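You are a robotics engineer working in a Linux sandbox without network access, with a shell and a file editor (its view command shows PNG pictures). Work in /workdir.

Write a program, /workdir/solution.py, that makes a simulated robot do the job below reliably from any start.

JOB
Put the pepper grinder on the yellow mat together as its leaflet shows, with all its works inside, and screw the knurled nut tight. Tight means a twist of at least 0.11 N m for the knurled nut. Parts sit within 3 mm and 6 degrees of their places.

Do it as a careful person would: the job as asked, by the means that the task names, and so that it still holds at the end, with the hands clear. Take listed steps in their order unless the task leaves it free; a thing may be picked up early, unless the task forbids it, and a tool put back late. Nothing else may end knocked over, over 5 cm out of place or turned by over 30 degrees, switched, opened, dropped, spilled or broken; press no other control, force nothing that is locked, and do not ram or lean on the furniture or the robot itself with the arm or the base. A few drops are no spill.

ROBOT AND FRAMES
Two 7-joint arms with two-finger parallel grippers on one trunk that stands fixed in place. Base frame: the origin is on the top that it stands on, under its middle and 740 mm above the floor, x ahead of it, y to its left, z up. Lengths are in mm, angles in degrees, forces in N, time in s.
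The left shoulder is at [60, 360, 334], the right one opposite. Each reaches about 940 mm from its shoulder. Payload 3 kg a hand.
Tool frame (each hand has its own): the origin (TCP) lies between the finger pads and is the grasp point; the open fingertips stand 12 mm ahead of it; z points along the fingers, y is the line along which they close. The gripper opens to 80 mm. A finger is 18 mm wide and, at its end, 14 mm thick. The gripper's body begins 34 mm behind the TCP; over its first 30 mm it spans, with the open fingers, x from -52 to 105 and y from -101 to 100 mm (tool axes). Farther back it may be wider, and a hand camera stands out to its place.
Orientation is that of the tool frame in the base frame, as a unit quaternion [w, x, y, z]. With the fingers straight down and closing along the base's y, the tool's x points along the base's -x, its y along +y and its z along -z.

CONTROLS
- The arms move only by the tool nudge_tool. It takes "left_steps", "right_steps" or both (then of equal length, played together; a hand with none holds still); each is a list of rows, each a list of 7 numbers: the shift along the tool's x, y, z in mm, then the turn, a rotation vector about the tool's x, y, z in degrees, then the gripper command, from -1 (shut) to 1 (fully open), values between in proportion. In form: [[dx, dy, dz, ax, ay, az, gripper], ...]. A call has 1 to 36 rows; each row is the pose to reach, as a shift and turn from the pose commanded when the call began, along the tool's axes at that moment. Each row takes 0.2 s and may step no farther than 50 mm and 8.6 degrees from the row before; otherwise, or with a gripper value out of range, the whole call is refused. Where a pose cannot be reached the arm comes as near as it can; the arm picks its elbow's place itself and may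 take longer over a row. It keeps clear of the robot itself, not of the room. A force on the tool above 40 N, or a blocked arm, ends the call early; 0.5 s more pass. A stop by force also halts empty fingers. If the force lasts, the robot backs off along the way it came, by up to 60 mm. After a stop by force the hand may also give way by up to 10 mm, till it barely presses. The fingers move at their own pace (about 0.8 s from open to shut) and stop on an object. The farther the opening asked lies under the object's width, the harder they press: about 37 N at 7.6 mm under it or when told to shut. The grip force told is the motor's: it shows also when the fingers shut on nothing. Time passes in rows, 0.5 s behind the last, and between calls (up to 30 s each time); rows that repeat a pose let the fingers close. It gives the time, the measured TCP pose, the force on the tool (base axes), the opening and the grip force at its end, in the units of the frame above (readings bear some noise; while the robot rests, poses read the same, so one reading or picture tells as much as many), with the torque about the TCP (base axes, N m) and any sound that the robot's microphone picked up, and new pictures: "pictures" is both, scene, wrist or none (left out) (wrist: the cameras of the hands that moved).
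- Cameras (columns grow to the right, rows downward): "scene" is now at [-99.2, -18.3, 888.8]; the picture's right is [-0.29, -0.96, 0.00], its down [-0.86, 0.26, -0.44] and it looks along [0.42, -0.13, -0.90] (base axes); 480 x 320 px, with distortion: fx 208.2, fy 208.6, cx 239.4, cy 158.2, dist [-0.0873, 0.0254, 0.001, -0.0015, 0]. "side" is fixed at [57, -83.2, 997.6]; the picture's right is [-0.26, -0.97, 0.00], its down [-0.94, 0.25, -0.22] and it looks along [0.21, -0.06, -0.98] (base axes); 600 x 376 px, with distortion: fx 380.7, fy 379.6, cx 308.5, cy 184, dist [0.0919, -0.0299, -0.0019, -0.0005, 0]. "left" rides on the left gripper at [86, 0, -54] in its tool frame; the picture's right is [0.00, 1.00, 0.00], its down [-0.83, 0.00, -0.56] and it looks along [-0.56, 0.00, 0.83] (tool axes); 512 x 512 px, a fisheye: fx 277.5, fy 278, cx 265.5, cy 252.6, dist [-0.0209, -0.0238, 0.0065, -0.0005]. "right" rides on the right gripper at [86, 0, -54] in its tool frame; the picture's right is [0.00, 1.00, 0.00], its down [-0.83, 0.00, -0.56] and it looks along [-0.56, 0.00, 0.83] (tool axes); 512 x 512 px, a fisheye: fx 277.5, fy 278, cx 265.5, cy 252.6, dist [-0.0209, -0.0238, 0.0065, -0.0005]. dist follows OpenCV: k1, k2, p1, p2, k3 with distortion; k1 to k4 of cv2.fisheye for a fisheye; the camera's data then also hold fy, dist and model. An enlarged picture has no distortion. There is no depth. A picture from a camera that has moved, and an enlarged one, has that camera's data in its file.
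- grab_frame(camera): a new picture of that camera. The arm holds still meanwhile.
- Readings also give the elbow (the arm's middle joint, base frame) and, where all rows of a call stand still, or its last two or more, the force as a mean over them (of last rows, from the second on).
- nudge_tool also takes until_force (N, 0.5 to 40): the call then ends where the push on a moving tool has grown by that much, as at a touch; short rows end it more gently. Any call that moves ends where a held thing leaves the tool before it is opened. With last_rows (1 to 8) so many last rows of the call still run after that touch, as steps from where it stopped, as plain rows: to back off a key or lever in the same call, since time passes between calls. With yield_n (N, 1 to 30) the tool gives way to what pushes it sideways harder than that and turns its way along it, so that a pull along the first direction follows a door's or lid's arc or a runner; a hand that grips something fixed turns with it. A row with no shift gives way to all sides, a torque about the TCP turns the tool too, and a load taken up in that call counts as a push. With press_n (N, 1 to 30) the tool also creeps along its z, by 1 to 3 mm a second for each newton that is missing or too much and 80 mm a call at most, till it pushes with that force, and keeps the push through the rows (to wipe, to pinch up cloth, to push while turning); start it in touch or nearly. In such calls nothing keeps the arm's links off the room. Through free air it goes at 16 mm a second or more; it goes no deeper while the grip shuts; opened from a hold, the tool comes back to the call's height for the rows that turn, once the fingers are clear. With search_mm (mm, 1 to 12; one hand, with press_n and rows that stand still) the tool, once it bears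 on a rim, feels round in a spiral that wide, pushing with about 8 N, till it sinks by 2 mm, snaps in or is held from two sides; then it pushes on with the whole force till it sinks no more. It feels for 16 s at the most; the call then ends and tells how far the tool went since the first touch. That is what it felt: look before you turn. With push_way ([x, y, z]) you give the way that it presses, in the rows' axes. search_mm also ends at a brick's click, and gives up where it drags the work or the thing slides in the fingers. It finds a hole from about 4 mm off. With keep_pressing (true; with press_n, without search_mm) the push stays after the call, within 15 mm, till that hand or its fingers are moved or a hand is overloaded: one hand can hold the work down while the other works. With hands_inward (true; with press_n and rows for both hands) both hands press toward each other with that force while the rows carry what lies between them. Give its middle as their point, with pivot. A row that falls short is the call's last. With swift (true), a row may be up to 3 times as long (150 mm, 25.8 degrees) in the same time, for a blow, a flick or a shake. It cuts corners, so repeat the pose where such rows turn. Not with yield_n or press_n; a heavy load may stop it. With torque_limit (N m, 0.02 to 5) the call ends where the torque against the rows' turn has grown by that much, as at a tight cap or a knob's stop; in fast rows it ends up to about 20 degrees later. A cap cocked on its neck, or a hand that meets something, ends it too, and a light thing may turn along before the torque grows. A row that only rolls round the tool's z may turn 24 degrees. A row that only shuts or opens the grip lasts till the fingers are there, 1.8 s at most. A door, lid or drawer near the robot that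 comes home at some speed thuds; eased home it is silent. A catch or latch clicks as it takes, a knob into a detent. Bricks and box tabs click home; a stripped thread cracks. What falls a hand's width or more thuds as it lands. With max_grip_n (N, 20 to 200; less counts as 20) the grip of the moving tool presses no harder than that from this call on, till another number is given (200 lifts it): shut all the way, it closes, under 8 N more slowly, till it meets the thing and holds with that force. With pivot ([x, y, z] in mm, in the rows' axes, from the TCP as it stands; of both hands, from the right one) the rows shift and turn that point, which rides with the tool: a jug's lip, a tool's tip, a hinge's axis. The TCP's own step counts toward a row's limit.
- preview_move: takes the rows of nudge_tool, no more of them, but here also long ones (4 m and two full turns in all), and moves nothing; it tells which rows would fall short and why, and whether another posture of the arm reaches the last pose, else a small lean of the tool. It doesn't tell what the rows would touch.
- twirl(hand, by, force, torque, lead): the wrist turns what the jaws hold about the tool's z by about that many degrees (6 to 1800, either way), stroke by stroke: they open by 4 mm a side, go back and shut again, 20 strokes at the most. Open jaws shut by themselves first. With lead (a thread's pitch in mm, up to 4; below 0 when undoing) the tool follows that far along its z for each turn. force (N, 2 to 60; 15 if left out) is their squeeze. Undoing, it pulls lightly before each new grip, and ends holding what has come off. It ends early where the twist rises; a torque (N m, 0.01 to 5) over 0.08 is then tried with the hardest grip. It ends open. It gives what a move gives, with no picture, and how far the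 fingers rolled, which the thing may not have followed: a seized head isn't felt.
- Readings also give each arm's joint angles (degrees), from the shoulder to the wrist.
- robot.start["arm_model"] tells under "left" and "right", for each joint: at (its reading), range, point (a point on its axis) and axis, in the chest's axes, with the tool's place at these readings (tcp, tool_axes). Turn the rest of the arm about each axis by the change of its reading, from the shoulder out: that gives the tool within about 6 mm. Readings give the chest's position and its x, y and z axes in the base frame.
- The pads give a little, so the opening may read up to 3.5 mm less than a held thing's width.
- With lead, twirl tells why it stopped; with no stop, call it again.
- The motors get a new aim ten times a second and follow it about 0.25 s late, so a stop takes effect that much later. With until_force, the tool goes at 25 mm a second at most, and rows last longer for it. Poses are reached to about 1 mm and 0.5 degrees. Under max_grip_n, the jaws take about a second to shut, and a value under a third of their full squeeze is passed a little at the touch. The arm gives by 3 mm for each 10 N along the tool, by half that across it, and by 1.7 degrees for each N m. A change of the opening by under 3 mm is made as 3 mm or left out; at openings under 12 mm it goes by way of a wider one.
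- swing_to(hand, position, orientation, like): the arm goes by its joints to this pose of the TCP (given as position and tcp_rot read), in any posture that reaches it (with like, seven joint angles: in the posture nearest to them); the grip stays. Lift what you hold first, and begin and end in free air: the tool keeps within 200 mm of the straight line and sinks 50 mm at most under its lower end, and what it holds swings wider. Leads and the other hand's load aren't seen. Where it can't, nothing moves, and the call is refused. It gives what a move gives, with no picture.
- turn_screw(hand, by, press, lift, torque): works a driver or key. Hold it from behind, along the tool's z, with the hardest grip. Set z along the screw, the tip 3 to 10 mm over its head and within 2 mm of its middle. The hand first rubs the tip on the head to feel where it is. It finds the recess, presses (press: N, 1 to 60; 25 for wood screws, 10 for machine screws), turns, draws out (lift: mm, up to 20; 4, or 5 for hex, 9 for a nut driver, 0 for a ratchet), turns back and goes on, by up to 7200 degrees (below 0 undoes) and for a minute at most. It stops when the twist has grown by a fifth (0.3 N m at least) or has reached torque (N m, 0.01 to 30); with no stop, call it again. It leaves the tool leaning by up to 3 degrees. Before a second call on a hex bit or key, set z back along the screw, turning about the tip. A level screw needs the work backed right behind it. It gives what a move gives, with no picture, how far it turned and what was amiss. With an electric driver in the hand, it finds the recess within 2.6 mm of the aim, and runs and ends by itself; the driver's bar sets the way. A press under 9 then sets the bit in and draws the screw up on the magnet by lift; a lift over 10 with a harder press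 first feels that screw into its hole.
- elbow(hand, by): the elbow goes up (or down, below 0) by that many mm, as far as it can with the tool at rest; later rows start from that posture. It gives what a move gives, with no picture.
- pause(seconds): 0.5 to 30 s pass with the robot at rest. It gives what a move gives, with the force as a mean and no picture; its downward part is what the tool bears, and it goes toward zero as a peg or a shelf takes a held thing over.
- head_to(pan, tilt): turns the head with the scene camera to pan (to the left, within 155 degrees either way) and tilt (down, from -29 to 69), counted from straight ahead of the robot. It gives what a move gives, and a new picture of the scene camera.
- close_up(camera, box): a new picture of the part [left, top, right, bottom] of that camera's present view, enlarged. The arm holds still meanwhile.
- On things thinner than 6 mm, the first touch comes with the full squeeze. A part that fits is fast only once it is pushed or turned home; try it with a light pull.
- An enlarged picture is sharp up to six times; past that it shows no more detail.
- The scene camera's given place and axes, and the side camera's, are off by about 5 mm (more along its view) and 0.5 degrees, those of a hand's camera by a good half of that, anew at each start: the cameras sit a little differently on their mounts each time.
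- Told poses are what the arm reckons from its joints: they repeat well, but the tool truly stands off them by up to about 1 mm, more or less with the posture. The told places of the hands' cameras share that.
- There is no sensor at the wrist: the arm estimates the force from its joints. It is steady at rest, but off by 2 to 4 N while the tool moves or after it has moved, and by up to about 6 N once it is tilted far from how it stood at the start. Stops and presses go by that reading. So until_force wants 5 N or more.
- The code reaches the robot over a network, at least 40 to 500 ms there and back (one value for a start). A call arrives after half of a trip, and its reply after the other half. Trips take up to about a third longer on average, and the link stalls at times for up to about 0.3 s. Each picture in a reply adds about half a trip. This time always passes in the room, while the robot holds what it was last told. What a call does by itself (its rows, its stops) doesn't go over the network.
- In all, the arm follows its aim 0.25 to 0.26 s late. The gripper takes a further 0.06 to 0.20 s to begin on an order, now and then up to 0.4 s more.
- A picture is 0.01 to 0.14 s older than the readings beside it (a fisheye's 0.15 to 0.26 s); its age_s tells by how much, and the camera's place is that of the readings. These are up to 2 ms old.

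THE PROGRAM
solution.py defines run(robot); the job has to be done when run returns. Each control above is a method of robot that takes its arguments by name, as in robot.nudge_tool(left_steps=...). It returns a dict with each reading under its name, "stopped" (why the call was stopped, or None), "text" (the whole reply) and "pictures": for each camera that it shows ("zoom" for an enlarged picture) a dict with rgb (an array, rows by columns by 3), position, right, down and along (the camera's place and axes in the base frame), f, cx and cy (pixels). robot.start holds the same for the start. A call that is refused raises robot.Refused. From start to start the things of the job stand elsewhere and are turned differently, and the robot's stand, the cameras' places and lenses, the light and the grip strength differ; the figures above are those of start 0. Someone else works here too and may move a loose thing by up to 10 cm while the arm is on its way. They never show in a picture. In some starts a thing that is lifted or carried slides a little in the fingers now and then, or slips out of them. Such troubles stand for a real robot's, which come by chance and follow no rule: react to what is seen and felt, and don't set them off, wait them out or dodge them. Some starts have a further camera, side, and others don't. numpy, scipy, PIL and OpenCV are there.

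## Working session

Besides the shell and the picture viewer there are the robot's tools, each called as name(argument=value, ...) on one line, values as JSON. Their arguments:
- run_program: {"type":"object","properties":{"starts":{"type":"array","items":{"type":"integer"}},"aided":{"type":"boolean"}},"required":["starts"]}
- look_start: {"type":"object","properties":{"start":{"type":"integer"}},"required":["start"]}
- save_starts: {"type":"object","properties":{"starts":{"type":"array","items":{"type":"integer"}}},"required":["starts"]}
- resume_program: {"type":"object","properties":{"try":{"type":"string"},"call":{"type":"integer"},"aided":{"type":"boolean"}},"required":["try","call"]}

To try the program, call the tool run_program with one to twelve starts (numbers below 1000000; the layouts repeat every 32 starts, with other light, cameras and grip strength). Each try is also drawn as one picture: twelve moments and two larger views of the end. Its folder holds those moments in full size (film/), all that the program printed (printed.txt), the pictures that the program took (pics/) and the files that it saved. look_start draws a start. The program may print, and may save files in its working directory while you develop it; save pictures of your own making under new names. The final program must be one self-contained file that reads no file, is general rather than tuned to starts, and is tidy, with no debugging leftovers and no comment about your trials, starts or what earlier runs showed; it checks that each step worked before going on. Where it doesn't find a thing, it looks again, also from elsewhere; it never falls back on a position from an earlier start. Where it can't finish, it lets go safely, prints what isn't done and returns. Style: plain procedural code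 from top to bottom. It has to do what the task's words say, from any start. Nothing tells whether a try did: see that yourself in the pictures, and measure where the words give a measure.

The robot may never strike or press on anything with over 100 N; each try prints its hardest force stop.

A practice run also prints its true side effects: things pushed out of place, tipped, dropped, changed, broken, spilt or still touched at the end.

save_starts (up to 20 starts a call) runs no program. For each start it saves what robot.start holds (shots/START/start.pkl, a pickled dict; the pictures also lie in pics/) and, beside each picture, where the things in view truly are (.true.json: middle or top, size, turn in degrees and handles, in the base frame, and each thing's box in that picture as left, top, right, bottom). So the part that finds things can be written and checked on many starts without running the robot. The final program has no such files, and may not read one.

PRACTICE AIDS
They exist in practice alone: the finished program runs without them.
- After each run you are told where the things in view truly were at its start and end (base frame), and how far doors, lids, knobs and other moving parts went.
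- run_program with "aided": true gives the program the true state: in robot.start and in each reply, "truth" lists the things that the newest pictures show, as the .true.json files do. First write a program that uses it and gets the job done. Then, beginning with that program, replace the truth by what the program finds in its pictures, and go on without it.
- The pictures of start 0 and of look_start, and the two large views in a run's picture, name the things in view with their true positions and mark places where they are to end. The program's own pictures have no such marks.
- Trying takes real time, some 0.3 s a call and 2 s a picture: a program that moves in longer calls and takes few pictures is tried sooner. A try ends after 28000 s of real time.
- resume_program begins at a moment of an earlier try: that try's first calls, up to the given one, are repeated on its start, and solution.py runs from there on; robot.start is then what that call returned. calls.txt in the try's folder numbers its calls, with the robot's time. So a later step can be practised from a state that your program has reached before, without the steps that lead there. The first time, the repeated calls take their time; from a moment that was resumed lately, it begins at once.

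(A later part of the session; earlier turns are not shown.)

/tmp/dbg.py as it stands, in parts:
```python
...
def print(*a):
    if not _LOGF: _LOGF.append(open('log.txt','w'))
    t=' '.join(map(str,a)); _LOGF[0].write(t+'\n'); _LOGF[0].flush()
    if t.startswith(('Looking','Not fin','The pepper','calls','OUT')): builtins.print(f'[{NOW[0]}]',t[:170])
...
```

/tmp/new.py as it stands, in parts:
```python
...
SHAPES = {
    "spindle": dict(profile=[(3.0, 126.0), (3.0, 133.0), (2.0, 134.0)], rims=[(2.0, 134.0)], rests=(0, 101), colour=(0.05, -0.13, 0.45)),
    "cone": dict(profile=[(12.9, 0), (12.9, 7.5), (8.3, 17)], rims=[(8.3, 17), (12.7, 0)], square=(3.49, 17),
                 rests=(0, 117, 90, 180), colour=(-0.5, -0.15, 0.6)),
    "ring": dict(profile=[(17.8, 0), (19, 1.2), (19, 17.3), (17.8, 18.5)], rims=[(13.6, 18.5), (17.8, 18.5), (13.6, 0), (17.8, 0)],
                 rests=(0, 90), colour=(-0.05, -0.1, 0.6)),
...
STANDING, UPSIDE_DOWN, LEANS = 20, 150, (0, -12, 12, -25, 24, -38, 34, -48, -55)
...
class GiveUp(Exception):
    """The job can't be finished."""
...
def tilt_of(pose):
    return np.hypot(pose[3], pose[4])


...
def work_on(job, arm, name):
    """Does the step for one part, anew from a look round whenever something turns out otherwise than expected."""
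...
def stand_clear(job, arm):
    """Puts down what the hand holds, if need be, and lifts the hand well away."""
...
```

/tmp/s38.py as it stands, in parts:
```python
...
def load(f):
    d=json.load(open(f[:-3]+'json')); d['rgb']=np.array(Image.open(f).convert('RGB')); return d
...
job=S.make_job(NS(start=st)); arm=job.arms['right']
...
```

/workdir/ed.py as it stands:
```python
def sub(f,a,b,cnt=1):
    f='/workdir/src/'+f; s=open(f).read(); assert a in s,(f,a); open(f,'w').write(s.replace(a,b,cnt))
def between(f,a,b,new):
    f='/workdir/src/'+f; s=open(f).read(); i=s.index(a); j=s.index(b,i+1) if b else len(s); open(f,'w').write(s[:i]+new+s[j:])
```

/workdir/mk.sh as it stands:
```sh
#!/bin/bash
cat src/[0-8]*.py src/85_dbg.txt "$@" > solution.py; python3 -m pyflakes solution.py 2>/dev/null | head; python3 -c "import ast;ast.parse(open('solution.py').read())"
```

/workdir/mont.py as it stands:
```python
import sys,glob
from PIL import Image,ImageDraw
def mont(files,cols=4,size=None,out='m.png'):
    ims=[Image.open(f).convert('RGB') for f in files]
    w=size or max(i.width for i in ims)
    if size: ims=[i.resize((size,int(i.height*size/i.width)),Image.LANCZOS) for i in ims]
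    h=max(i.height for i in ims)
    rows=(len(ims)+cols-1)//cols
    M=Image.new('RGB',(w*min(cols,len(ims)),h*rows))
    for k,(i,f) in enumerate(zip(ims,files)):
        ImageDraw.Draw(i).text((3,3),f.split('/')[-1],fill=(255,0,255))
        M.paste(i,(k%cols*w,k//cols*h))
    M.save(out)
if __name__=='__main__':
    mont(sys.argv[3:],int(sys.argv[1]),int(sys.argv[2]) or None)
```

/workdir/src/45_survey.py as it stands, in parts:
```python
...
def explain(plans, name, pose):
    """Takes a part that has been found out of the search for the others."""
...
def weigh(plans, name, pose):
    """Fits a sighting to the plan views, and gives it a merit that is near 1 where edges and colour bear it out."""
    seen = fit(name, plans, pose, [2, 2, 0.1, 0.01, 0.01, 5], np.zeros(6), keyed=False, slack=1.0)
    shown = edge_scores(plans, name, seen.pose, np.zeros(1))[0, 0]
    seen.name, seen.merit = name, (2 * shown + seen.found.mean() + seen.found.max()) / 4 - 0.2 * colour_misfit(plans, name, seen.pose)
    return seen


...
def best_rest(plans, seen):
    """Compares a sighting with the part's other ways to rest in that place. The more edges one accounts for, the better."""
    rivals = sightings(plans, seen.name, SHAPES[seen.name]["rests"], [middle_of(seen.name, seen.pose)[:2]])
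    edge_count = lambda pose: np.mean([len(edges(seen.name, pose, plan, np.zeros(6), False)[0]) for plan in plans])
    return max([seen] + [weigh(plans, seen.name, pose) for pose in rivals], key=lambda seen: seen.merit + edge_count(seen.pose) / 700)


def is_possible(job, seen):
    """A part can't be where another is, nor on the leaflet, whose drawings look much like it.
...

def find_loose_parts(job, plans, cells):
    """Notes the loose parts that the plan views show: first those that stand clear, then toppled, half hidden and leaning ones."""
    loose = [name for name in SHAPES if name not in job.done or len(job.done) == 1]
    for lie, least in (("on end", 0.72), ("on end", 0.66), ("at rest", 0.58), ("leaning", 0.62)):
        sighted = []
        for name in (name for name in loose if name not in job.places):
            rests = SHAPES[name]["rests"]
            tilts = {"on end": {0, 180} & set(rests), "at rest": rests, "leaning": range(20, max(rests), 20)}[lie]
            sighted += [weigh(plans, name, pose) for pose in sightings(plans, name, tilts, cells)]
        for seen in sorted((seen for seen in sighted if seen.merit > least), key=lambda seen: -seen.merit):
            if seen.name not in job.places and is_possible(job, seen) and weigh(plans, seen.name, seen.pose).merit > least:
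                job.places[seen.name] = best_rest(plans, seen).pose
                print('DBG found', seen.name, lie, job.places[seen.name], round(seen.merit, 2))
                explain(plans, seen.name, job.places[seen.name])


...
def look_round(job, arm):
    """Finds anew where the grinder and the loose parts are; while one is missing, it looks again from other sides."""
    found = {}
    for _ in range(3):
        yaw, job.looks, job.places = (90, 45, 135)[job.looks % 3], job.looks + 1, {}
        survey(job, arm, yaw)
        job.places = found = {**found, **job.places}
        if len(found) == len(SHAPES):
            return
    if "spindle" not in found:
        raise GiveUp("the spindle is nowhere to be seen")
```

```bash
cd /workdir && cat src/40_find.py src/50_hand.py
```

```text
# ---------------------------------------------------------------- finding the mat

def picture_pixels(picture, points):
    """Where points appear in a whole picture of any camera."""
    position, axes = np.array(picture["position"]), np.array([picture["right"], picture["down"], picture["along"]])
    if picture["model"] == "fisheye":
        return fisheye_pixels(picture, position, axes, points)
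    seen = (points - position) @ axes.T
    lens = np.array([[picture["f"], 0, picture["cx"]], [0, picture["fy"], picture["cy"]], [0, 0, 1]])
    pixels = cv2.projectPoints(seen.reshape(-1, 3), np.zeros(3), np.zeros(3), lens, np.array(picture["dist"]))[0]
    return np.where(np.hypot(seen[..., :1], seen[..., 1:2]) < 1.7 * seen[..., 2:], pixels.reshape(*points.shape[:-1], 2), -9)


def mat_outline(pictures):
    """The corners of the largest yellow patch on the table, or None."""
    ground = np.stack(np.meshgrid(np.arange(0, 760, 4.0), np.arange(-860, 860, 4.0), [0.0]), -1)[:, :, 0]
    yellow = np.zeros(ground.shape[:2], np.uint8)
    for picture in pictures:
        plan = cv2.remap(picture["rgb"], picture_pixels(picture, ground).astype(np.float32), None, cv2.INTER_LINEAR)
        yellow |= cv2.inRange(cv2.cvtColor(cv2.blur(plan, (3, 3)), cv2.COLOR_RGB2HSV), (12, 120, 35), (36, 255, 255))
    count, labels, stats, _ = cv2.connectedComponentsWithStats(cv2.morphologyEx(yellow, cv2.MORPH_OPEN, np.ones((5, 5))))
    if count < 2 or stats[1:, cv2.CC_STAT_AREA].max() < 1500:
        return None
    patch = ground[labels == 1 + stats[1:, cv2.CC_STAT_AREA].argmax(), :2]
    return cv2.boxPoints(cv2.minAreaRect(patch.astype(np.float32)))


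def find_mat(job):
    job.mat = mat_outline([job.robot.start["pictures"]["scene"]])
    for pan in (-40, 0, 40, -70, 70):
        if job.mat is None:
            job.mat = mat_outline([job.robot.head_to(pan=pan, tilt=60)["pictures"]["scene"]])
    if job.mat is None:
        raise GiveUp("there is no yellow mat to be seen")


def choose_arm(job):
    """Parks the arm that is farther from the mat and returns the other."""
    arm, idle = sorted(job.arms.values(), key=lambda arm: abs(arm.shoulder[1] - job.mat[:, 1].mean()))
    slide(job, idle, [*idle.aim[:2], 420], until_force=15)
    go_to(job, idle, [([350, idle.shoulder[1], 420], tool_axes(0))])
    slide(job, arm, [*arm.aim[:2], 380], until_force=15)
    return arm


def go_above(job, arm, yaw):
    """Brings the open hand high above the mat, with its camera looking along yaw. Tells whether it got there."""
    leave(job, arm)
    set_jaws(job, arm, 80)
    rot = tool_axes(yaw)
    return any(go_to(job, arm, [(np.append(job.mat.mean(0), height) + 65 * rot[:, 0], rot)]) for height in (400, 440, 480))


def measure_mat(job, arm):
    """Sees the mat's outline from close by; the leaflet stands just behind it."""
    if go_above(job, arm, 90):
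        outline = mat_outline([job.robot.grab_frame(camera=arm.name)["pictures"][arm.name]])
        job.mat = job.mat if outline is None else outline
    job.leaflet = [job.mat[:, 0].max() + 15]


def views_round(job, arm, points, past, heights):
    """Enlarged pictures of some points from up to three sides, with the hand so far past them and at one of these heights."""
    arm.jaws, middle, views = 80, points.mean(0) * [1, 1, 0], []
    for yaw in (-60, 40, 140):
        ways = []
        for turn, height in product((0, -20, 20, -40, 40), heights):
            rot = tool_axes(yaw + turn)
            ways.append(way_down(arm, [middle + height * UP - past * rot[:, 0]], rot, FREE_AIR + 30, abs(turn) / 20 + height / 30))
        if enter(job, arm, rank(job, arm, ways, hand_boxes(80), obstacles(job))):
            views.append(close_look(job, arm, points))
    return views


def calibrate(job, arm):
    """Measures the spindle from three sides, and with it how the hand's camera sits on its mount."""
    spindle = job.places["spindle"]
    views = views_round(job, arm, np.vstack([circle(36, 0, 8), circle(16, TIP, 8)]) + spindle[:3], 62, [185])
    if len(views) < 2:
        raise GiveUp("the spindle is out of reach")
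    seen = fit_any_yaw("spindle", views, spindle, [2, 2, 0.01, 0.01, 0.01, 5], arm.mount, MOUNT_DOUBT)
    seen = fit("spindle", views, seen.pose, [1, 1, 0.01, 0.01, 0.01, 3], seen.mount, np.array([1, 1, 1, 0.3, 0.3, 0.3]))
    if seen.found.min() < 0.5:
        raise Retry("the spindle is not where it was")
    arm.mount, arm.mount_doubt = seen.mount, np.zeros(6)
    move_grinder(job, seen.pose)
    print('DBG mount', arm.mount)


# ---------------------------------------------------------------- taking and setting down

def look_at(job, arm, name, pose, doubt):
    """Fits a part to one new picture of it."""
    return fit_any_yaw(name, [close_look(job, arm, surface(name, pose))], pose, doubt, arm.mount, arm.mount_doubt)


def load_pose(arm, rot=None):
    rot = arm.rot if rot is None else rot
    return pose_of(arm.position + rot @ arm.load.foot, rot @ arm.load.rot)


def load_points(arm):
    return surface(arm.load.name, pose_of(arm.load.foot, arm.load.rot))


def loaded_boxes(arm):
    return np.vstack([hand_boxes(arm.load.opening), [[load_points(arm).min(0), load_points(arm).max(0)]]])


def note_load(arm, pose):
    arm.load.foot, arm.load.rot = (pose[:3] - arm.position) @ arm.rot, arm.rot.T @ turn_of(pose[3:])


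def slid_load(job, arm):
    """Fits the load to a new picture; where that fits poorly, it may have slid down between the pads."""
    name, pose, lean = arm.load.name, load_pose(arm), 2 if arm.load.tilt < STANDING else 5
    views, doubts = [close_look(job, arm, surface(name, pose))], ([1.5, 1.5, 2, lean, lean, 4], arm.mount, arm.mount_doubt)
    fits = [fit_any_yaw(name, views, pose, *doubts)]
    if fits[0].found[0] < PLAIN:
        slides = np.arange(5, size_of(name)[1] - FINGERTIPS[name], 4)
        fits += [fit_any_yaw(name, views, pose - [0, 0, by, 0, 0, 0], *doubts) for by in slides]
    return best_of(fits, 0.12)


def swung_load(job, arm):
    """Fits a long load that is held level to a new picture; it may have swung down between the pads."""
    name, pose = arm.load.name, load_pose(arm)
    swings = [Rot.from_rotvec(arm.rot[:, 1] * angle, degrees=True).as_matrix() for angle in sorted(range(-90, 91, 6), key=abs)]
    poses = [pose_of(arm.position + swing @ (pose[:3] - arm.position), swing @ turn_of(pose[3:])) for swing in swings]
    poses = [other for other in poses if tilt_of(other) < tilt_of(pose) + 7]
    view = close_look(job, arm, np.vstack([surface(name, other) for other in poses]))
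    return best_fit(name, [view], poses, [4, 4, 4, 3, 3, 3], arm.mount, arm.mount_doubt)


def check_load(job, arm):
    """Sees how the part sits in the hand now."""
    may_swing = arm.load.tilt > STANDING and size_of(arm.load.name)[1] > 50
    note_load(arm, (swung_load if may_swing else slid_load)(job, arm).pose)


def upright(arm):
    """The tool's orientation that is nearest to its present one and has the load upright."""
    pose = load_pose(arm)
    return turn_of([pose[3], pose[4], 0]).T @ arm.rot


def hand_depth(rot, boxes):
    """How far boxes in the tool frame reach down below the TCP."""
    return -(box_corners(boxes) @ rot[2]).min()


def make_grip(rot, along, width, cost, lift=0):
    """A grip at a point along a part's axis, or by lift off it; up is the most upright direction that the pads have."""
    return SimpleNamespace(rot=rot, along=along, width=width, cost=cost, lift=lift, up=unit(UP - rot[2, 1] * rot[:, 1]))


def grip_place(pose, grip):
    """Where the TCP goes for a grip, and how far the pads then reach down past the point that they are to grip."""
    point = pose[:3] + turn_of(pose[3:])[:, 2] * grip.along + grip.lift * grip.up
    short = max(0, hand_depth(grip.rot, hand_boxes(grip.width + JAW_ROOM)) + 2 - point[2]) / grip.up[2]
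    return point + short * grip.up, np.abs(grip.up @ grip.rot) @ [9, 0, 12] - short


def will_thread(name, lean):
    """Whether a part in a grip at this lean can be put on the spindle. The nut has to be turned by the wrist alone."""
    return lean < 6 and (name != "nut" or lean > -6)


def standing_grips(name, pose):
    choices = []
    for lean, yaw in product(LEANS, pose[5] + np.arange(0, 360, 90 if name == "spindle" else 15)):
        rot, cost = tool_axes(yaw, lean), abs(lean) / 12 + (0 if will_thread(name, lean) else 6)
        choices.append(make_grip(rot, FINGERTIPS[name] + hand_depth(rot, hand_boxes(0)[:4]), WIDTH[name], cost))
    return choices


def toppled_grips(name, pose):
    """The best of these lean far toward the part's top, which leaves room for turning it up; the worst only serve to move it."""
    axis, along = turn_of(pose[3:])[:, 2], FINGERTIPS[name] + 6
    leans = [(180, lean, ((45 - lean) / 14) ** 2) for lean in (45, 40, 35, 28, 20, 10, -10, -25, -40)]
    leans += [(0, lean, ((65 + lean) / 14) ** 2) for lean in (-65, -60, -55, -48, -38, -25, -12, 0, 15, 30)]
    if tilt_of(pose) > UPSIDE_DOWN:
        along, yaws = min(along, size_of(name)[1] - along), range(0, 360, 20)
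        return [make_grip(tool_axes(yaw, lean), along, WIDTH[name], cost) for yaw in yaws for _, lean, cost in leans if cost < 25]
    choices = []
    for (half_turn, lean, cost), roll in product(leans, (0, -12, 12, -24, 24)):
        rot = Rot.from_rotvec(roll * axis, degrees=True).as_matrix() @ tool_axes(heading(axis) + half_turn, lean)
        choices.append(make_grip(rot, along, WIDTH[name], min(cost, 22) + abs(roll) / 4))
        if name == "spindle" and cost > 5:
            choices.append(make_grip(rot, 47, WIDTH[name], 21 + abs(roll) / 4))
    for quarter_turn, lean in product((90, -90), LEANS if name in END_FACES else ()):
        rot = spin(heading(axis)) @ turn_of([0, tilt_of(pose) - 90, 0]) @ tool_axes(quarter_turn, lean)
        length, lift = END_FACES[name]
        choices.append(make_grip(rot, length / 2, length, 25 + abs(lean) / 20, lift))
    return choices


def times_in_vain(job, rot):
    """How often the hand has tried much this orientation for the present part, to no avail."""
    return sum(np.abs(rot - other).max() < 0.25 for other in job.in_vain)


def grips(job, arm, name, without=(), worst=np.inf):
    """Ways down to a part on the table, the best first."""
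    pose, by_width, others = job.places[name], {}, obstacles(job, [name, *without])
    for grip in (standing_grips if tilt_of(pose) < STANDING else toppled_grips)(name, pose):
        place, hold = grip_place(pose, grip)
        boxes = hand_boxes(grip.width + JAW_ROOM)
        if grip.cost < worst and hold > 3.5 and gap_to_points(place, grip.rot, boxes, surface(name, pose)) > 1:
            way = way_down(arm, np.linspace(place + HOVER * grip.up, place, 4), grip.rot, FREE_AIR + place[2])
            way.grip, way.cost = grip, grip.cost + 5 * times_in_vain(job, grip.rot)
            by_width.setdefault(grip.width, []).append(way)
    return best_first(way for width, ways in by_width.items() for way in rank(job, arm, ways, hand_boxes(width + JAW_ROOM), others))


def examine(job, arm, name, view):
    """Makes sure, with pictures from more sides, in which of its ways a part rests."""
    pose, points = job.places[name], surface(name, job.places[name])
    views = [view] + views_round(job, arm, points, 0, points[:, 2].max() + np.array([50, 90, 140]))
    rests = [(tilt, yaw) for tilt in SHAPES[name]["rests"] for yaw in range(0, 360, 20 if tilt % 180 else 360)]
    poses = [pose] + [resting_pose(name, middle_of(name, pose), tilt, yaw, 0) for tilt, yaw in rests]
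    seen = best_of([fit_any_yaw(name, views, guess, [3, 3, 0.5, 0.01, 0.01, 10], arm.mount, arm.mount_doubt) for guess in poses], 0.07)
    print('DBG examined', name, seen.pose, seen.found, TRUTH.get(name))
    if seen.found.mean() < IN_SIGHT:
        raise Retry(f"the {name} is not where it was")
    job.places[name] = seen.pose


def close_on(job, arm, name, grip, place):
    """Lowers the fingers about a part and shuts them; where they land on something low, they shut just above it."""
    arm.jaws = grip.width + JAW_ROOM
    slide(job, arm, place + 0.8 * HOVER * grip.up)
    if not slide(job, arm, place, step=5, until_force=8):
        slide(job, arm, arm.position + 2 * grip.up)
    if np.linalg.norm(arm.position - place) < 15:
        set_jaws(job, arm, 0, max_grip_n=GRIP)
    if abs(arm.opening - grip.width + 1) > 4 or arm.opening < 1:
        set_jaws(job, arm, grip.width + JAW_ROOM)
        job.in_vain.append(grip.rot)
        raise Retry(f"the fingers didn't shut on the {name}")


def take(job, arm, name, examined=False):
    """Grips a part on the table and lifts it into free air. Tells whether there was a way to it."""
    arm.jaws, pose = WIDTH[name] + JAW_ROOM, job.places[name]
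    if not enter(job, arm, grips(job, arm, name)):
        return False
    view = close_look(job, arm, surface(name, pose))
    seen = fit_any_yaw(name, [view], pose, [3, 3, 0.5, 0.01, 0.01, 5], arm.mount, arm.mount_doubt)
    if seen.found[0] < PLAIN and not examined:
        examine(job, arm, name, view)
        return take(job, arm, name, True)
    if seen.found[0] < IN_SIGHT:
        raise Retry(f"the {name} is not where it was")
    job.places[name], grip = seen.pose, arm.way.grip
    place = grip_place(seen.pose, grip)[0]
    close_on(job, arm, name, grip, place)
    pose = job.places.pop(name)
    pose[:3] += arm.rot[:, 1] * np.dot(arm.position - place, arm.rot[:, 1])
    arm.load = SimpleNamespace(name=name, width=arm.opening, opening=grip.width + JAW_ROOM, tilt=tilt_of(pose))
    note_load(arm, pose)
    leave(job, arm)
    check_load(job, arm)
    return True


def inside_mat(job, place):
    return cv2.pointPolygonTest(job.mat, tuple(map(float, place[:2])), True)


def handiness(job, arm, name, spots):
    """How good places on the table are for a part: over 0 well on the mat, in easy reach and clear of the leaflet."""
    inside = np.array([inside_mat(job, spot) for spot in spots])
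    reach = np.linalg.norm(spots[:, :2] - arm.shoulder[:2], axis=1)
    return np.min([inside - 28, reach - (345 if name in ("spindle", "nut") else 300), 660 - reach, gap_to_leaflet(job, spots) - 50], axis=0)


def openness(job, arm, name, spots):
    """The room about places on the table, and how good they are for a part, all in all."""
    points = obstacles(job, [name])[::3]
    room = (np.linalg.norm(spots[:, None, :2] - points[:, :2], axis=2) + 25 * (points[:, 2] < 40)).min(1)
    return room, np.minimum(room, 130) + 1.5 * np.minimum(handiness(job, arm, name, spots), 50)


def free_spots(job, arm, name):
    """Roomy places on the mat, the best first."""
    low, high = job.mat.min(0), job.mat.max(0)
    spots = np.array([[x, y, MAT] for x in np.arange(low[0], high[0], 15) for y in np.arange(low[1], high[1], 15)])
    spots = spots[handiness(job, arm, name, spots) > 8]
    (room, merit), chosen = openness(job, arm, name, spots), []
    for k in np.argsort(-merit):
        if room[k] > 32 + size_of(name)[0] and all(np.linalg.norm(spots[k] - spot) > 35 for spot in chosen):
            chosen.append(spots[k])
    return chosen


def putting_turns(arm):
    """Orientations of the tool in which to let the load go, each with a cost.

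    A toppled part is turned so far that it drops on its foot; failing that, on to its side; failing that, not at all.
    """
    if arm.load.tilt < STANDING:
        return [(upright(arm), 0.0)]
    name, turns = arm.load.name, []
    foot = FOOT_RADIUS if name == "spindle" else SHAPES[name]["profile"][0][0]
    tipping, on_side = np.degrees(np.arctan2(2 * foot, size_of(name)[1])), SHAPES[name]["rests"][1]
    for lean in range(-69, 64, 3):
        rot = tool_axes(0, lean)
        tilt = tilt_of(load_pose(arm, rot))
        if tilt < 0.7 * tipping:
            turns.append((rot, 8 * tilt / tipping))
        elif on_side - 20 < tilt < on_side + 8 < arm.load.tilt - 10:
            turns.append((rot, 12 + abs(tilt - on_side) / 6))
        elif abs(tilt - arm.load.tilt) < 2 or (abs(arm.load.rot[1, 2]) > 0.9 and lean % 24 == 0):
            turns.append((rot, 28.0))
    return turns


def resting_place(arm, spot, rot):
    """The TCP's place for having the load down on a spot, and how much higher the hand has to stay for its own sake."""
    points = load_points(arm) @ rot.T
    place = spot - [*points.mean(0)[:2], points[:, 2].min()]
    return place, max(0, hand_depth(rot, hand_boxes(0)) + 1.5 - place[2])


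def next_grip_cost(job, arm, name, pose, worst):
    """How awkward a part will be to take once it is in this pose; 40 if there is no grip better than worst."""
    later = SimpleNamespace(**{**vars(job), "places": {**job.places, name: pose}})
    return min([way.cost for way in grips(later, arm, name, worst=worst)] + [40])


def ways_to_spot(job, arm, spot, cost):
    """Ways down to a spot with the load; their cost includes that of the grip that comes next."""
    name, ways, outlook = arm.load.name, [], {}
    for unturned, turn_cost in putting_turns(arm):
        for rot in (spin(turn) @ unturned for turn in range(0, 360, 20)):
            place, drop = resting_place(arm, spot, rot)
            stops = np.linspace(place + (drop + HOVER) * UP, place + drop * UP, 4)
            ways.append(way_down(arm, stops, rot, FREE_AIR + stops[-1, 2], cost + turn_cost + drop / 2.5))
    ways = rank(job, arm, ways, loaded_boxes(arm), obstacles(job))[:50]
    for way in ways:
        pose = load_pose(arm, way.rots[-1])
        tilt = min(SHAPES[name]["rests"], key=lambda rest: abs(rest - tilt_of(pose)))
        yaw = 10 * round(heading(turn_of(pose[3:])[:, 2]) / 10) if tilt % 180 else 0
        if (tilt, yaw) not in outlook:
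            final = name == "spindle" and tilt == 0
            outlook[tilt, yaw] = 0 if final else next_grip_cost(job, arm, name, resting_pose(name, spot, tilt, yaw, 0), 9)
        way.spot, way.cost = spot, way.cost + outlook[tilt, yaw]
    return ways


def set_down(job, arm, blocked_way=None):
    """Puts the part in the hand on a free spot of the mat, and out of a way that it blocked.

    A load that touches down too high on two spots hangs lower than it seems.
    """
    name, spots, was_standing = arm.load.name, free_spots(job, arm, arm.load.name), arm.load.tilt < STANDING
    spots.sort(key=lambda spot: blocked_way is not None and is_in_way(blocked_way, name, np.append(spot, [0, 0, 0]), 12))
    touched_before = False
    for first in range(0, min(12, len(spots)), 3):
        ways = best_first(way for k, spot in enumerate(spots[first:first + 3]) for way in ways_to_spot(job, arm, spot, 1.5 * k))
        if not enter(job, arm, ways):
            continue
        check_load(job, arm)
        rot = upright(arm) if was_standing else arm.rot
        place, drop = resting_place(arm, arm.way.spot, rot)
        if slide(job, arm, place + (drop + 8) * UP, rot, step=10, until_force=8):
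            lowest = max(place[2] - 2, hand_depth(rot, hand_boxes(0)) + 1)
            slide(job, arm, [*place[:2], lowest], step=2, until_force=6)
        if touched_before or arm.position[2] < place[2] + drop + 12:
            job.places[name] = load_pose(arm) * [1, 1, 0, 0, 0, 1] + [0, 0, MAT, 0, 0, 0]
            let_go(job, arm)
            leave(job, arm)
            if not was_standing:
                raise Retry(f"the toppled {name} has been turned")
            return
        touched_before = True
    raise GiveUp(f"there is no room to set the {name} down")


def let_go(job, arm):
    opening, arm.load = arm.load.opening, None
    set_jaws(job, arm, opening)
```

```bash
cd /workdir && cat src/85_dbg.txt; cat >> /tmp/s38.py <<'E'
for n,p in job.places.items(): print('  ',n,p)
E
for lo in 142 168 227 253 278; do python /tmp/s38.py /tmp/dbg.py 072_start38 $lo > /tmp/o38_$lo.txt 2>&1 & done; wait; for lo in 142 168 227 253 278; do echo == $lo; grep -v "cand\|\[ *[0-9]*\. " /tmp/o38_$lo.txt; done
```

```text
import pickle,time
import builtins
_LOGF=[]
def print(*a):
    if not _LOGF: _LOGF.append(open('log.txt','w'))
    t=' '.join(map(str,a)); _LOGF[0].write(t+'\n'); _LOGF[0].flush()
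    if t.startswith(('Looking','Not fin','The pepper','calls','OUT')): builtins.print(f'[{NOW[0]}]',t[:170])
np.set_printoptions(precision=2,suppress=True,linewidth=200)
N={'grinder spindle':'spindle','grinding cone':'cone','grinding ring':'ring','grinder spring':'spring','grinder body':'body','guide bush':'bush','grinder head':'head','knurled nut':'nut'}
DBG=[]; LOG=[]; WASHELD={}; RAW={}; TRUTH={}; NOW=[0,0]
def pack(v): return dict(rgb=np.clip(v.rgb,0,255).astype('u1'),f=v.f,cx=v.centre[0],cy=v.centre[1],position=v.position,right=v.axes[0],down=v.axes[1],along=v.axes[2])
_best_fit=best_fit
def best_fit(name,views,poses,doubt,mount,mount_doubt=0.0,**kw):
    import inspect
    tag=[f.function for f in inspect.stack(0)[1:6] if f.function not in ('look_at','fit_any_yaw','slid_load','swung_load')][0]; pose=poses[0]
    r=_best_fit(name,views,poses,doubt,mount,mount_doubt,**kw)
    if tag in('examine','<listcomp>'): return r
    if tag=='look_round': print('  survey spindle',r.pose,r.found,'T',TRUTH.get(name)); return r
    print(f'  [{NOW[0]}] fit {len(LOG)}',tag,name,r.pose,'d',r.pose-pose,'found',r.found,'T',TRUTH.get(name))
    LOG.append(dict(tag=tag,name=name,pics=[pack(v) for v in views],guess=np.array(pose,float),doubt=np.array(doubt,float),md=mount_doubt,mount0=mount,pose=r.pose.copy(),mount=r.mount,found=r.found,call=NOW[0],truth=TRUTH.get(name)))
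    return r
_find_loose=find_loose_parts
def find_loose_parts(job,plans,cells):
    t0=time.process_time(); _find_loose(job,plans,cells)
    print(f'  [{NOW[0]}] survey {job.looks} cpu %.0f'%(time.process_time()-t0),'missing',[n for n in SHAPES if n not in job.places],{n:(middle_of(n,p)[:2]-TRUTH[n][:2]).round().tolist()+[round(tilt_of(p)),TRUTH[n][4]] for n,p in job.places.items() if n in TRUTH})
    pickle.dump(dict(plans=[dict(pack(p),rgb=cv2.imencode('.jpg',pack(p)['rgb'],[1,96])[1]) for p in plans],places=dict(job.places),done=list(job.done),mat=job.mat,truth=dict(TRUTH)),open(f'survey{job.looks}.pkl','wb'))
_enter=enter
def enter(job,arm,ways):
    ok=_enter(job,arm,ways); w=arm.way
    if not ok: print(f'  [{NOW[0]}] enter: none of',len(ways))
    else: print(f'  [{NOW[0]}] enter #{[x is w for x in ways].index(True)} of {len(ways)} lean %.0f'%np.degrees(np.arcsin(w.rots[-1][2,0])*-1),'arc' if np.abs(w.rots[0]-w.rots[-1]).max()>0.01 else '','cost %.1f gap %.0f'%(w.cost,w.gap),w.path[-1],arm.joints.round())
    return ok
_make_job=make_job; JOB=[]
def make_job(robot):
    JOB.append(_make_job(robot)); return JOB[0]
_run=run
def run(robot):
    instrument(robot)
    try: _run(robot)
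    finally: pickle.dump(LOG,open('log.pkl','wb')); print('calls',NOW[0],'cpu',time.process_time())
def instrument(robot):
    def note(r):
        for t in r.get('truth',[]) or []:
            if t['name'] in N:
                n=N[t['name']]; new=np.array([*t['centre'],t['yaw'],t['tilt']])
                if n in TRUTH and JOB:
                    old=TRUTH[n]; held=any(a.load is not None and a.load.name==n for a in JOB[0].arms.values())
                    if not held and (np.linalg.norm(new[:2]-old[:2])>4 or abs(new[4]-old[4])>3) and not WASHELD.get(n): print(f'  [{NOW[0]}] !! truth moved',n,old,'->',new)
                    WASHELD[n]=held
                TRUTH[n]=new; RAW[n]=t
    note(robot.start)
    for m in ('nudge_tool','twirl','swing_to','preview_move','close_up','grab_frame','pause','head_to','elbow'):
        def wrap(f,m):
            def g(**kw):
                try: r=f(**kw)
                except robot.Refused as e: print(f'  [{NOW[0]}] REFUSED',m,e); raise
                NOW[0]+=1
                note(r)
                ex=[l[:230] for l in r['text'].split('\n') if l and 'stops so far' not in l and not l.startswith(('left_','right_','chest','head pan','time_s','right joints','left joints'))]
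                if m=='preview_move': ex=[e[:150] for e in ex] if 'fall short' in r['text'] else []
                if m in('close_up','grab_frame'): ex=[]
                if ex: print(f'  [{NOW[0]}] >>',m,ex)
                return r
            return g
        setattr(robot,m,wrap(getattr(robot,m),m))
== 142
   bush [ 331.66 -354.81    0.29    0.      0.      0.03]
   ring [ 456.34 -377.41    0.3    -0.     -0.     -0.13]
   body [ 166.46 -126.17    0.29   -0.      0.      0.23]
   head [439.25 -55.71   0.29   0.    -0.    -0.13]
   spring [ 266.04 -253.57   -0.2     0.      0.      0.  ]
   cone [ 471.06 -180.5     0.31   -0.      0.      0.05]
   nut [ 213.4  -263.49    0.29   -0.      0.     -0.05]
== 168
   bush [ 331.35 -354.63    0.3     0.     -0.      0.07]
   ring [ 456.44 -377.48    0.3     0.      0.     -0.03]
   body [ 166.25 -126.42    0.29    0.     -0.     -0.17]
   spring [ 266.76 -253.14   -0.2     0.     -0.      0.  ]
   head [439.22 -56.04   0.29   0.    -0.     0.06]
   cone [ 471.6  -180.58    0.31   -0.     -0.     -0.09]
   nut [ 213.34 -263.58    0.3    -0.      0.      0.08]
== 227
   bush [ 331.6  -354.52    0.29    0.     -0.     -0.15]
   ring [ 456.35 -377.06    0.3     0.      0.     -0.15]
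   body [ 166.15 -126.1     0.29    0.      0.     -0.16]
   head [438.5  -56.16   0.29  -0.     0.    -0.26]
   nut [ 213.34 -263.19    0.3     0.      0.     -0.01]
   cone [ 471.26 -180.16    0.31   -0.     -0.      0.03]
   spring [ 266.59 -253.86   -0.2     0.      0.     -0.02]
== 253
   bush [ 331.73 -354.7     0.29    0.      0.      0.04]
   cone [ 457.12 -378.22   17.3   167.59   65.67 -137.19]
   head [439.29 -55.35   0.29   0.    -0.    -0.08]
   body [ 166.46 -126.1     0.29    0.      0.      0.24]
   spring [ 267.13 -253.29   -0.2     0.      0.     -0.07]
   nut [ 213.46 -263.33    0.29   -0.      0.     -0.11]
   spindle [ 469.79 -180.57    0.29    0.     -0.     46.01]
== 278
   bush [ 331.4  -354.44    0.3     0.     -0.      0.12]
   ring [ 456.42 -376.99    0.3     0.      0.     -0.03]
   body [ 166.3  -126.23    0.29    0.     -0.     -0.15]
   head [439.21 -55.73   0.29   0.    -0.    -0.04]
   cone [ 471.4  -180.27    0.31    0.     -0.     -0.11]
   spring [ 266.45 -253.25   -0.2     0.     -0.     -0.01]
   nut [ 213.43 -263.66    0.3    -0.      0.      0.04]
```

```bash
cd /workdir && cat src/00_head.py src/55_thread.py
```

```text
"""Puts the pepper grinder together: spindle, cone, ring, spring, body, guide bush, head, knurled nut.

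Lengths are in mm and angles in degrees. A part's pose is [x, y, z of its foot, lean about x, lean about y, yaw].
"""
from itertools import product
from types import SimpleNamespace

import cv2
import numpy as np
from scipy.spatial.transform import Rotation as Rot

UP = np.array([0.0, 0.0, 1.0])

# Outlines and rims are (radius, height) pairs; "square" is half the side of a square hole and its height;
# "rests" are the tilts at which a part can come to rest (ring, spring and bush are the same either way up);
# "colour" is brightness, redness and blueness, as logarithms of their ratios to those of the yellow mat.
SHAPES = {
    "spindle": dict(profile=[(3.0, 126.0), (3.0, 133.0), (2.0, 134.0)], rims=[(2.0, 134.0)], rests=(0, 101), colour=(0.05, -0.13, 0.45)),
    "cone": dict(profile=[(12.9, 0), (12.9, 7.5), (8.3, 17)], rims=[(8.3, 17), (12.7, 0)], square=(3.49, 17),
                 rests=(0, 117, 90, 180), colour=(-0.5, -0.15, 0.6)),
    "ring": dict(profile=[(17.8, 0), (19, 1.2), (19, 17.3), (17.8, 18.5)], rims=[(13.6, 18.5), (17.8, 18.5), (13.6, 0), (17.8, 0)],
                 rests=(0, 90), colour=(-0.05, -0.1, 0.6)),
    "spring": dict(profile=[(6.7, 0.5), (6.7, 19.2)], rims=[(5.2, 19.6), (5.2, 0)], rests=(0, 90), colour=(-0.5, 0.14, -0.3)),
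    "body": dict(profile=[(26, 0), (27, 2), (27, 14), (25, 78), (25, 84.5), (24, 86)], rims=[(13.85, 86), (19.3, 0)],
                 rests=(0, 92, 180), colour=(-0.85, 0.15, 0.5)),
    "bush": dict(profile=[(12.6, 0), (13.6, 1), (13.6, 10.4), (12.6, 11.4)], rims=[(4.82, 11.4), (4.82, 0)],
                 rests=(0, 90), colour=(-0.85, -0.2, 0.75)),
    "head": dict(profile=[(22, 0), (24, 3), (25.9, 12), (26, 19), (24.5, 25), (22.6, 30), (17, 34.3), (12, 36.2)],
                 rims=[(14, 0), (22, 0)], square=(3.49, 36.2), rests=(0, 95, 124, 141, 159, 180), colour=(-0.8, 0.17, 0.5)),
    "nut": dict(profile=[(8.1, 0), (10.5, 4.8), (10.5, 13), (7.7, 15.8), (3, 17.2)], rims=[(10.3, 13.5), (8.0, 0), (3.25, 0)],
                rests=(0, 90, 180), colour=(0.05, -0.2, 0.75)),
}
FOOT_RADIUS, FOOT_HEIGHT, SHAFT_HALF, SHOULDER, TIP = 26.85, 5.0, 3.21, 124.5, 134.0
CORNERS = np.array([[1, 1], [-1, 1], [-1, -1], [1, -1]])

# Width at the grip, height of the fingertips over the part's foot, and height of its foot in the grinder.
WIDTH = dict(spindle=7, cone=26, ring=38, spring=13.5, body=51, bush=27, head=52, nut=20.5)
FINGERTIPS = dict(spindle=96, cone=2, ring=3, spring=3, body=73, bush=2.5, head=7, nut=3)
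# For gripping a lying part by its end faces: their distance, and how far above its axis to grip.
END_FACES = dict(spindle=(5, 22), ring=(18.5, 13), bush=(11.4, 8), head=(36.2, 12), nut=(17.2, 4))
SEAT = dict(cone=5.7, ring=5.5, spring=22.5, body=5.8, bush=86.4, head=91.7, nut=127.8)
LOWEST, GRINDER_GRIP, HEAD_GRIP = dict(bush=89.5), 116, 118
MAT, JAW_ROOM, GRIP, FREE_AIR, HOVER, PUSH, LEAD = 0.3, 18, 30, 200, 52, 60, 5
STANDING, UPSIDE_DOWN, LEANS = 20, 150, (0, -12, 12, -25, 24, -38, 34, -48, -55)
TIPPING = [*range(0, 54, 9), *range(54, -1, -9)]
IN_SIGHT, PLAIN = 0.22, 0.7
PITCH, STROKE, STIFFNESS = 1.0, 280, 2.4
TIGHT, TWIST_DOUBT = 0.11, 0.05
PROBES = 1.2 * np.array([(0, 0), (0, 0), (1, 0), (-1, 0), (0, 1), (0, -1), *CORNERS])

# The parts whose seats may be tight; the head's play either way on the square shaft, and how far tightening drags it round.
PRESSED = ("bush", "head")
HEAD_PLAY, HEAD_DRAG = 8, 2

# How high the things beside the mat may stand, by their distance from its edge.
NEIGHBOURS = [(52, 12), (66, 14), (80, 20), (95, 26), (110, 33), (130, 33), (155, 33), (180, 33), (210, 70), (210, 95), (210, 116)]

# The hand without its fingers, as boxes in the tool frame: palm, side box, camera, its bracket, wrist, knob, cable.
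HAND_BOXES = [[(-19, -102, -55), (19, 102, -34)], [(-24, -102, -100), (24, 102, -50)], [(-52, -16, -82), (-24, 16, -46)],
              [(68, -16, -78), (94, 16, -47.5)], [(94, -16, -80), (105, 16, -57)], [(24, -8, -95), (70, 8, -62)],
              [(-42, -42, -215), (42, 42, -95)], [(0, -88, -140), (75, 0, -95)], [(-8, 40, -115), (8, 105, -90)]]
CAMERA_PLACE = np.array([86.3, 0, -54.7])
MOUNT_DOUBT = np.array([3, 3, 3, 0.4, 0.4, 0.4])
CAMERA_AXES = np.array([[0, 1, 0], [-0.8267, 0, -0.5627], [-0.5627, 0, 0.8267]])


class GiveUp(Exception):
    """The job can't be finished."""


class Retry(Exception):
    """A step went wrong; it is begun anew after another look round."""


# ---------------------------------------------------------------- putting the parts on the spindle

def spindle_tip(job):
    pose = job.places["spindle"]
    return pose[:3] + turn_of(pose[3:])[:, 2] * TIP


def seated_pose(job, name):
    spindle = job.places["spindle"]
    return np.array([*spindle[:2], spindle[2] + SEAT[name], 0, 0, spindle[5]])


def move_grinder(job, pose):
    """Notes a new place of the spindle, and of all that is on it."""
    job.places["spindle"], job.spindle_yaw = pose, pose[5]
    job.places.update({name: seated_pose(job, name) for name in job.done[1:]})


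def look_at_spindle(job, arm, stops):
    """Measures the spindle's tip anew, from these places of the hand."""
    spindle, views = job.places["spindle"] * [1, 1, 0, 0, 0, 1] + [0, 0, MAT, 0, 0, 0], []
    for stop in stops:
        slide(job, arm, stop, until_force=12)
        views.append(close_look(job, arm, column(9, 112, 136) + spindle[:3]))
    seen = fit_any_yaw("spindle", views, spindle, [1.5, 1.5, 0.7, 0.1, 0.1, 3], arm.mount)
    if seen.found.min() < 0.3:
        raise Retry("the spindle is not where it was")
    move_grinder(job, seen.pose)


def over_grinder(job, arm, lowest):
    """Brings the empty hand upright over the grinder, on a way that leads down to this height."""
    spindle, ways = job.places["spindle"], []
    for yaw in spindle[5] + np.arange(0, 360, 90):
        rot = tool_axes(yaw)
        stops = [spindle[:3] + 165 * UP + 20 * rot[:, 0], spindle[:3] + 165 * UP, spindle[:3] + lowest * UP]
        ways.append(way_down(arm, stops, rot, FREE_AIR + 15))
    arm.jaws = 80
    if not enter(job, arm, rank(job, arm, ways, hand_boxes(80), obstacles(job, list(SHAPES)))):
        raise GiveUp("the grinder is out of reach")


def is_seated(job, arm, name, slack=3.0, least=IN_SIGHT):
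    """Looks whether a part sits in its place on the spindle."""
    over_grinder(job, arm, 160)
    look_at_spindle(job, arm, arm.way.path[LEAD:LEAD + 1])
    pose = seated_pose(job, name)
    seen = look_at(job, arm, name, pose, [0.5, 0.5, 3, 1.5, 1.5, 3])
    return seen.found[0] > least and abs(seen.pose[2] - pose[2]) < slack


def look_before_pressing(job, arm, name):
    """Measures where the grinder stands: by the spindle's tip, or by the head, which may all but hide the tip."""
    if name != "head":
        return look_at_spindle(job, arm, arm.way.path[LEAD:LEAD + 2])
    seen = look_at(job, arm, name, seated_pose(job, name), [1.5, 1.5, 3, 1.5, 1.5, 3])
    if seen.found[0] < 2 * IN_SIGHT:
        raise Retry("the head is not where it was")
    move_grinder(job, np.array([*seen.pose[:2], *job.places["spindle"][2:]]))


def press_home(job, arm, name):
    """Presses a part into its seat with the fingertips on either side of the shaft; twisting the bush centres the body."""
    height = SEAT[name] + size_of(name)[1] + 12
    over_grinder(job, arm, height)
    look_before_pressing(job, arm, name)
    home = job.places["spindle"][:3] + height * UP
    set_jaws(job, arm, 14)
    slide(job, arm, home + 12 * UP, step=4, until_force=10)
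    slide(job, arm, home + 2 * UP, step=1.5)
    for force in (7, 10, 20, 26, 31):
        slide(job, arm, [*home[:2], arm.position[2] - force / STIFFNESS - 1], step=1.5)
        print('DBG press', name, force, arm.position[2] - home[2], arm.force, RAW.get(name, {}).get('foot_top_z'))
        down = arm.position[2] < home[2] + 0.9
        if down and max(force, arm.force[2]) > 17:
            break
        if name == "bush" and not down:
            for by in (35, -70, 35):
                wind(job, arm, arm.aim, by)
    slide(job, arm, home + 8 * UP, step=3)


def ways_on(job, arm):
    """Ways that carry the load past two places for a look at the spindle, over it, and down as far as the hand can go."""
    name, spindle, tip, level = arm.load.name, job.places["spindle"], spindle_tip(job), upright(arm)
    if not will_thread(name, -np.degrees(np.arcsin(level[2, 0]))):
        return []
    keyed = "square" in SHAPES[name]
    turns = spindle[5] - load_pose(arm, level)[5] + np.arange(0, 360, 90) if keyed else np.arange(0, 360, 20)
    lowest = spindle[:3] + max(SEAT[name], LOWEST.get(name, 0)) * UP
    shaft = column(3, 100, TIP) + spindle[:3]
    while gap_to_points(lowest - level @ arm.load.foot, level, np.array(HAND_BOXES, float), shaft) < 2.5:
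        lowest = lowest + UP
    ways = []
    for rot in (spin(turn) @ level for turn in turns):
        over, camera = tip + 15 * UP - rot @ arm.load.foot, rot @ CAMERA_PLACE * [1, 1, 0]
        aside = over - camera * max(1 - 20 / np.linalg.norm(camera), (size_of(name)[0] + 18) / np.linalg.norm(camera))
        stops = [aside - 18 * rot[:, 1], aside + 18 * rot[:, 1], *np.linspace(over, lowest - rot @ arm.load.foot, 4)]
        off_mat = max(0, 40 - inside_mat(job, aside))
        ways.append(way_down(arm, stops, rot, FREE_AIR + over[2] - TIP - 15, off_mat / 15))
        ways[-1].depth = tip[2] - lowest[2]
    ways = rank(job, arm, ways, loaded_boxes(arm), obstacles(job, job.done))
    return [way for way in ways if name != "nut" or room_to_wind(arm, way.posture) > 200]


def line_up(job, arm):
    """Brings the load over the spindle's tip, both newly measured. Returns the TCP's place for the load on the tip."""
    look_at_spindle(job, arm, arm.way.path[LEAD:LEAD + 2])
    check_load(job, arm)
    rot = upright(arm)
    if "square" in SHAPES[arm.load.name]:
        rot = spin((job.places["spindle"][5] - load_pose(arm)[5] + 45) % 90 - 45) @ rot
    slide(job, arm, spindle_tip(job) + 12 * UP - rot @ arm.load.foot, rot, until_force=8)
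    return spindle_tip(job) - rot @ arm.load.foot


def thread(job, arm):
    """Threads the load on the spindle, lowers it as far as the hand or a tight seat allows, and lets it go."""
    name = arm.load.name
    for dx, dy in PROBES:
        aim = line_up(job, arm) + [dx, dy, 0]
        slide(job, arm, aim + 4 * UP, until_force=8)
        slide(job, arm, aim - arm.way.depth * UP, step=2.5, until_force=7)
        print('DBG insert', name, (dx, dy), 'depth', aim[2] - arm.position[2], 'of', arm.way.depth, arm.force)
        if aim[2] - arm.position[2] > arm.way.depth - (6.5 if name in PRESSED else 2.5):
            return let_go(job, arm)
        slide(job, arm, [*arm.aim[:2], aim[2] + 15], step=5)
    raise Retry(f"the {name} doesn't go on in this grip")


def carry_to_spindle(job, arm, name):
    """Takes a part in a grip that will do at the spindle, and goes to the first stop of a way there."""
    for _ in range(5):
        if not take(job, arm, name):
            clear_way_to(job, arm, name)
        elif arm.load.tilt < STANDING and enter(job, arm, ways_on(job, arm)):
            return
        else:
            set_down(job, arm)
    raise GiveUp(f"the {name} can't be brought to the spindle")
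```

```bash
cd /workdir && ls runs/072_start38/pics | grep png | sed -n '/^19/,/^228/p' | tr '\n' ' '; cat /tmp/h74.txt; python mont.py 5 320 $(ls runs/072_start38/pics/*.png | awk -F/ '{n=substr($NF,1,3)+0; if (n>190 && n<227) print}'); ls runs/072_start38/film
```

```text
190_zoom.png 195_zoom.png 201_zoom.png 206_zoom.png 212_zoom.png 217_zoom.png 227_right.png 228_zoom.png _mj=make_job
def make_job(robot):
    robot.start['pictures']=pickle.load(open('/workdir/shots/1/start.pkl','rb'))['pictures']
    return _mj(robot)
def rel(a,b): return (TRUTH[a][3]-TRUTH[b][3]+45)%90-45 if a in TRUTH and b in TRUTH else 99
_play=play
def play(job,arm,rows,position,rot,**o):
    import inspect
    r=_play(job,arm,rows,position,rot,**o)
    tag='/'.join(f.function for f in inspect.stack(0)[1:5])
    print(f'  [{NOW[0]}] RELP head %.0f cone %.0f'%(rel('head','spindle'),rel('cone','spindle')),'spindle',TRUTH.get('spindle'),'z %.1f F'%arm.position[2],arm.force,'open %.0f'%arm.opening,RAW['nut'].get('foot_top_z'),r,tag)
    return r
def _run(robot):
    job=make_job(robot); arm=job.arms['right']; job.done=list(SHAPES)[:-1]
    robot.grab_frame(camera='right'); arm.jaws=WIDTH['nut']+JAW_ROOM
    print('OUT start',arm.position,arm.opening,'REL',rel('head','spindle'),RAW['nut'].get('foot_top_z'),TRUTH['nut'])
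    pose=np.array([*arm.position[:2],arm.position[2]-17,0,0,0])
    view=close_look(job,arm,column(14,0,18)+pose[:3])
    seen=fit('nut',[view],pose,[.01]*6,np.zeros(6),np.array([3,3,3,.1,.1,.1]))
    arm.mount,arm.mount_doubt=seen.mount,np.zeros(6); print('OUT mount',seen.mount,seen.found)
    move_grinder(job,np.array([*pose[:2],MAT,0,0,0])); job.places['nut']=pose
    screw_nut(job,arm); print('OUT end REL',rel('head','spindle'))
    set_jaws(job,arm,80); slide(job,arm,[*arm.aim[:2],300])
00_0s.png
01_17s.png
02_48s.png
03_78s.png
04_98s.png
05_135s.png
06_175s.png
07_208s.png
08_271s.png
09_341s.png
10_417s.png
11_514s.png
```

View /workdir/m.png

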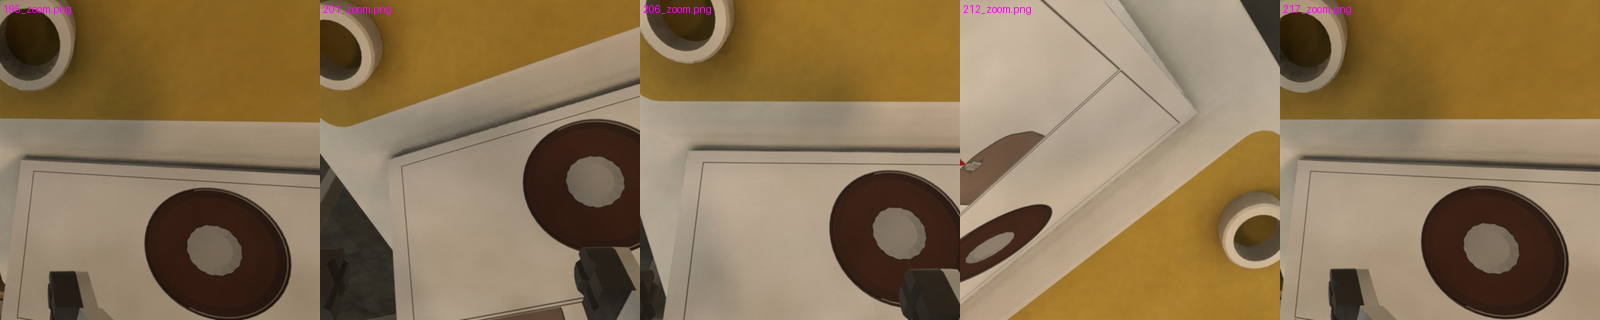

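```bash
cd /workdir && cp -r src old/src_v5 && cat > /tmp/e1.py <<'E'
import sys; sys.path.insert(0,'/workdir')
from ed import sub
sub('45_survey.py','''def find_loose_parts(job, plans, cells):''','''def cone_is_on(places):
    """Whether the cone's place is round the shaft of the standing spindle."""
    if "cone" not in places or "spindle" not in places:
        return False
    return tilt_of(places["spindle"]) < STANDING and np.linalg.norm((places["cone"] - places["spindle"])[:2]) < 4


def find_loose_parts(job, plans, cells):''')
sub('45_survey.py','''            if seen.name not in job.places and is_possible(job, seen) and weigh(plans, seen.name, seen.pose).merit > least:
                job.places[seen.name] = best_rest(plans, seen).pose
''','''            if seen.name in job.places:
                continue
            if lie == "on end" and seen.name in ("cone", "spindle") and cone_is_on({**job.places, seen.name: seen.pose}):
                job.places[seen.name] = seen.pose
                explain(plans, seen.name, seen.pose)
            elif is_possible(job, seen) and weigh(plans, seen.name, seen.pose).merit > least:
                job.places[seen.name] = best_rest(plans, seen).pose
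''')
sub('45_survey.py','''        if len(found) == len(SHAPES):
            return
    if "spindle" not in found:
        raise GiveUp("the spindle is nowhere to be seen")
''','''        if len(found) == len(SHAPES):
            break
    if "spindle" not in found:
        raise GiveUp("the spindle is nowhere to be seen")
    if "cone" not in job.done and cone_is_on(found):
        del job.places["cone"]
''')
E
python /tmp/e1.py && cat src/[0-8]*.py | grep -v DBG > /tmp/new.py && diff old/final_v5.py /tmp/new.py
cat > /tmp/h38.txt <<'E'
_mj=make_job
def make_job(robot):
    robot.start['pictures']=pickle.load(open('/workdir/shots/1/start.pkl','rb'))['pictures']
    return _mj(robot)
def _run(robot):
    job=make_job(robot); arm=job.arms['right']
    job.mat=np.array([[204,-412],[500,-412],[500,12],[204,12]],np.float32); job.leaflet=[0.012,525.5]
    for name in ('cone','ring'):
        work_on(job,arm,name); print('OUT done',name,TRUTH)
    stand_clear(job,arm)
E
./mk.sh /tmp/h38.txt; ls runs | tail -3
( python /tmp/s38.py /tmp/new.py 072_start38 253 > /tmp/o38_253.txt 2>&1 & )
```

```text
904a905,911
> def cone_is_on(places):
>     """Whether the cone's place is round the shaft of the standing spindle."""
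>     if "cone" not in places or "spindle" not in places:
>         return False
>     return tilt_of(places["spindle"]) < STANDING and np.linalg.norm((places["cone"] - places["spindle"])[:2]) < 4
> 
> 
915c922,927
<             if seen.name not in job.places and is_possible(job, seen) and weigh(plans, seen.name, seen.pose).merit > least:
---
>             if seen.name in job.places:
>                 continue
>             if lie == "on end" and seen.name in ("cone", "spindle") and cone_is_on({**job.places, seen.name: seen.pose}):
>                 job.places[seen.name] = seen.pose
>                 explain(plans, seen.name, seen.pose)
>             elif is_possible(job, seen) and weigh(plans, seen.name, seen.pose).merit > least:
966c978
<             return
---
>             break
968a981,982
>     if "cone" not in job.done and cone_is_on(found):
>         del job.places["cone"]
072_start44
072_start60
072_start62
```

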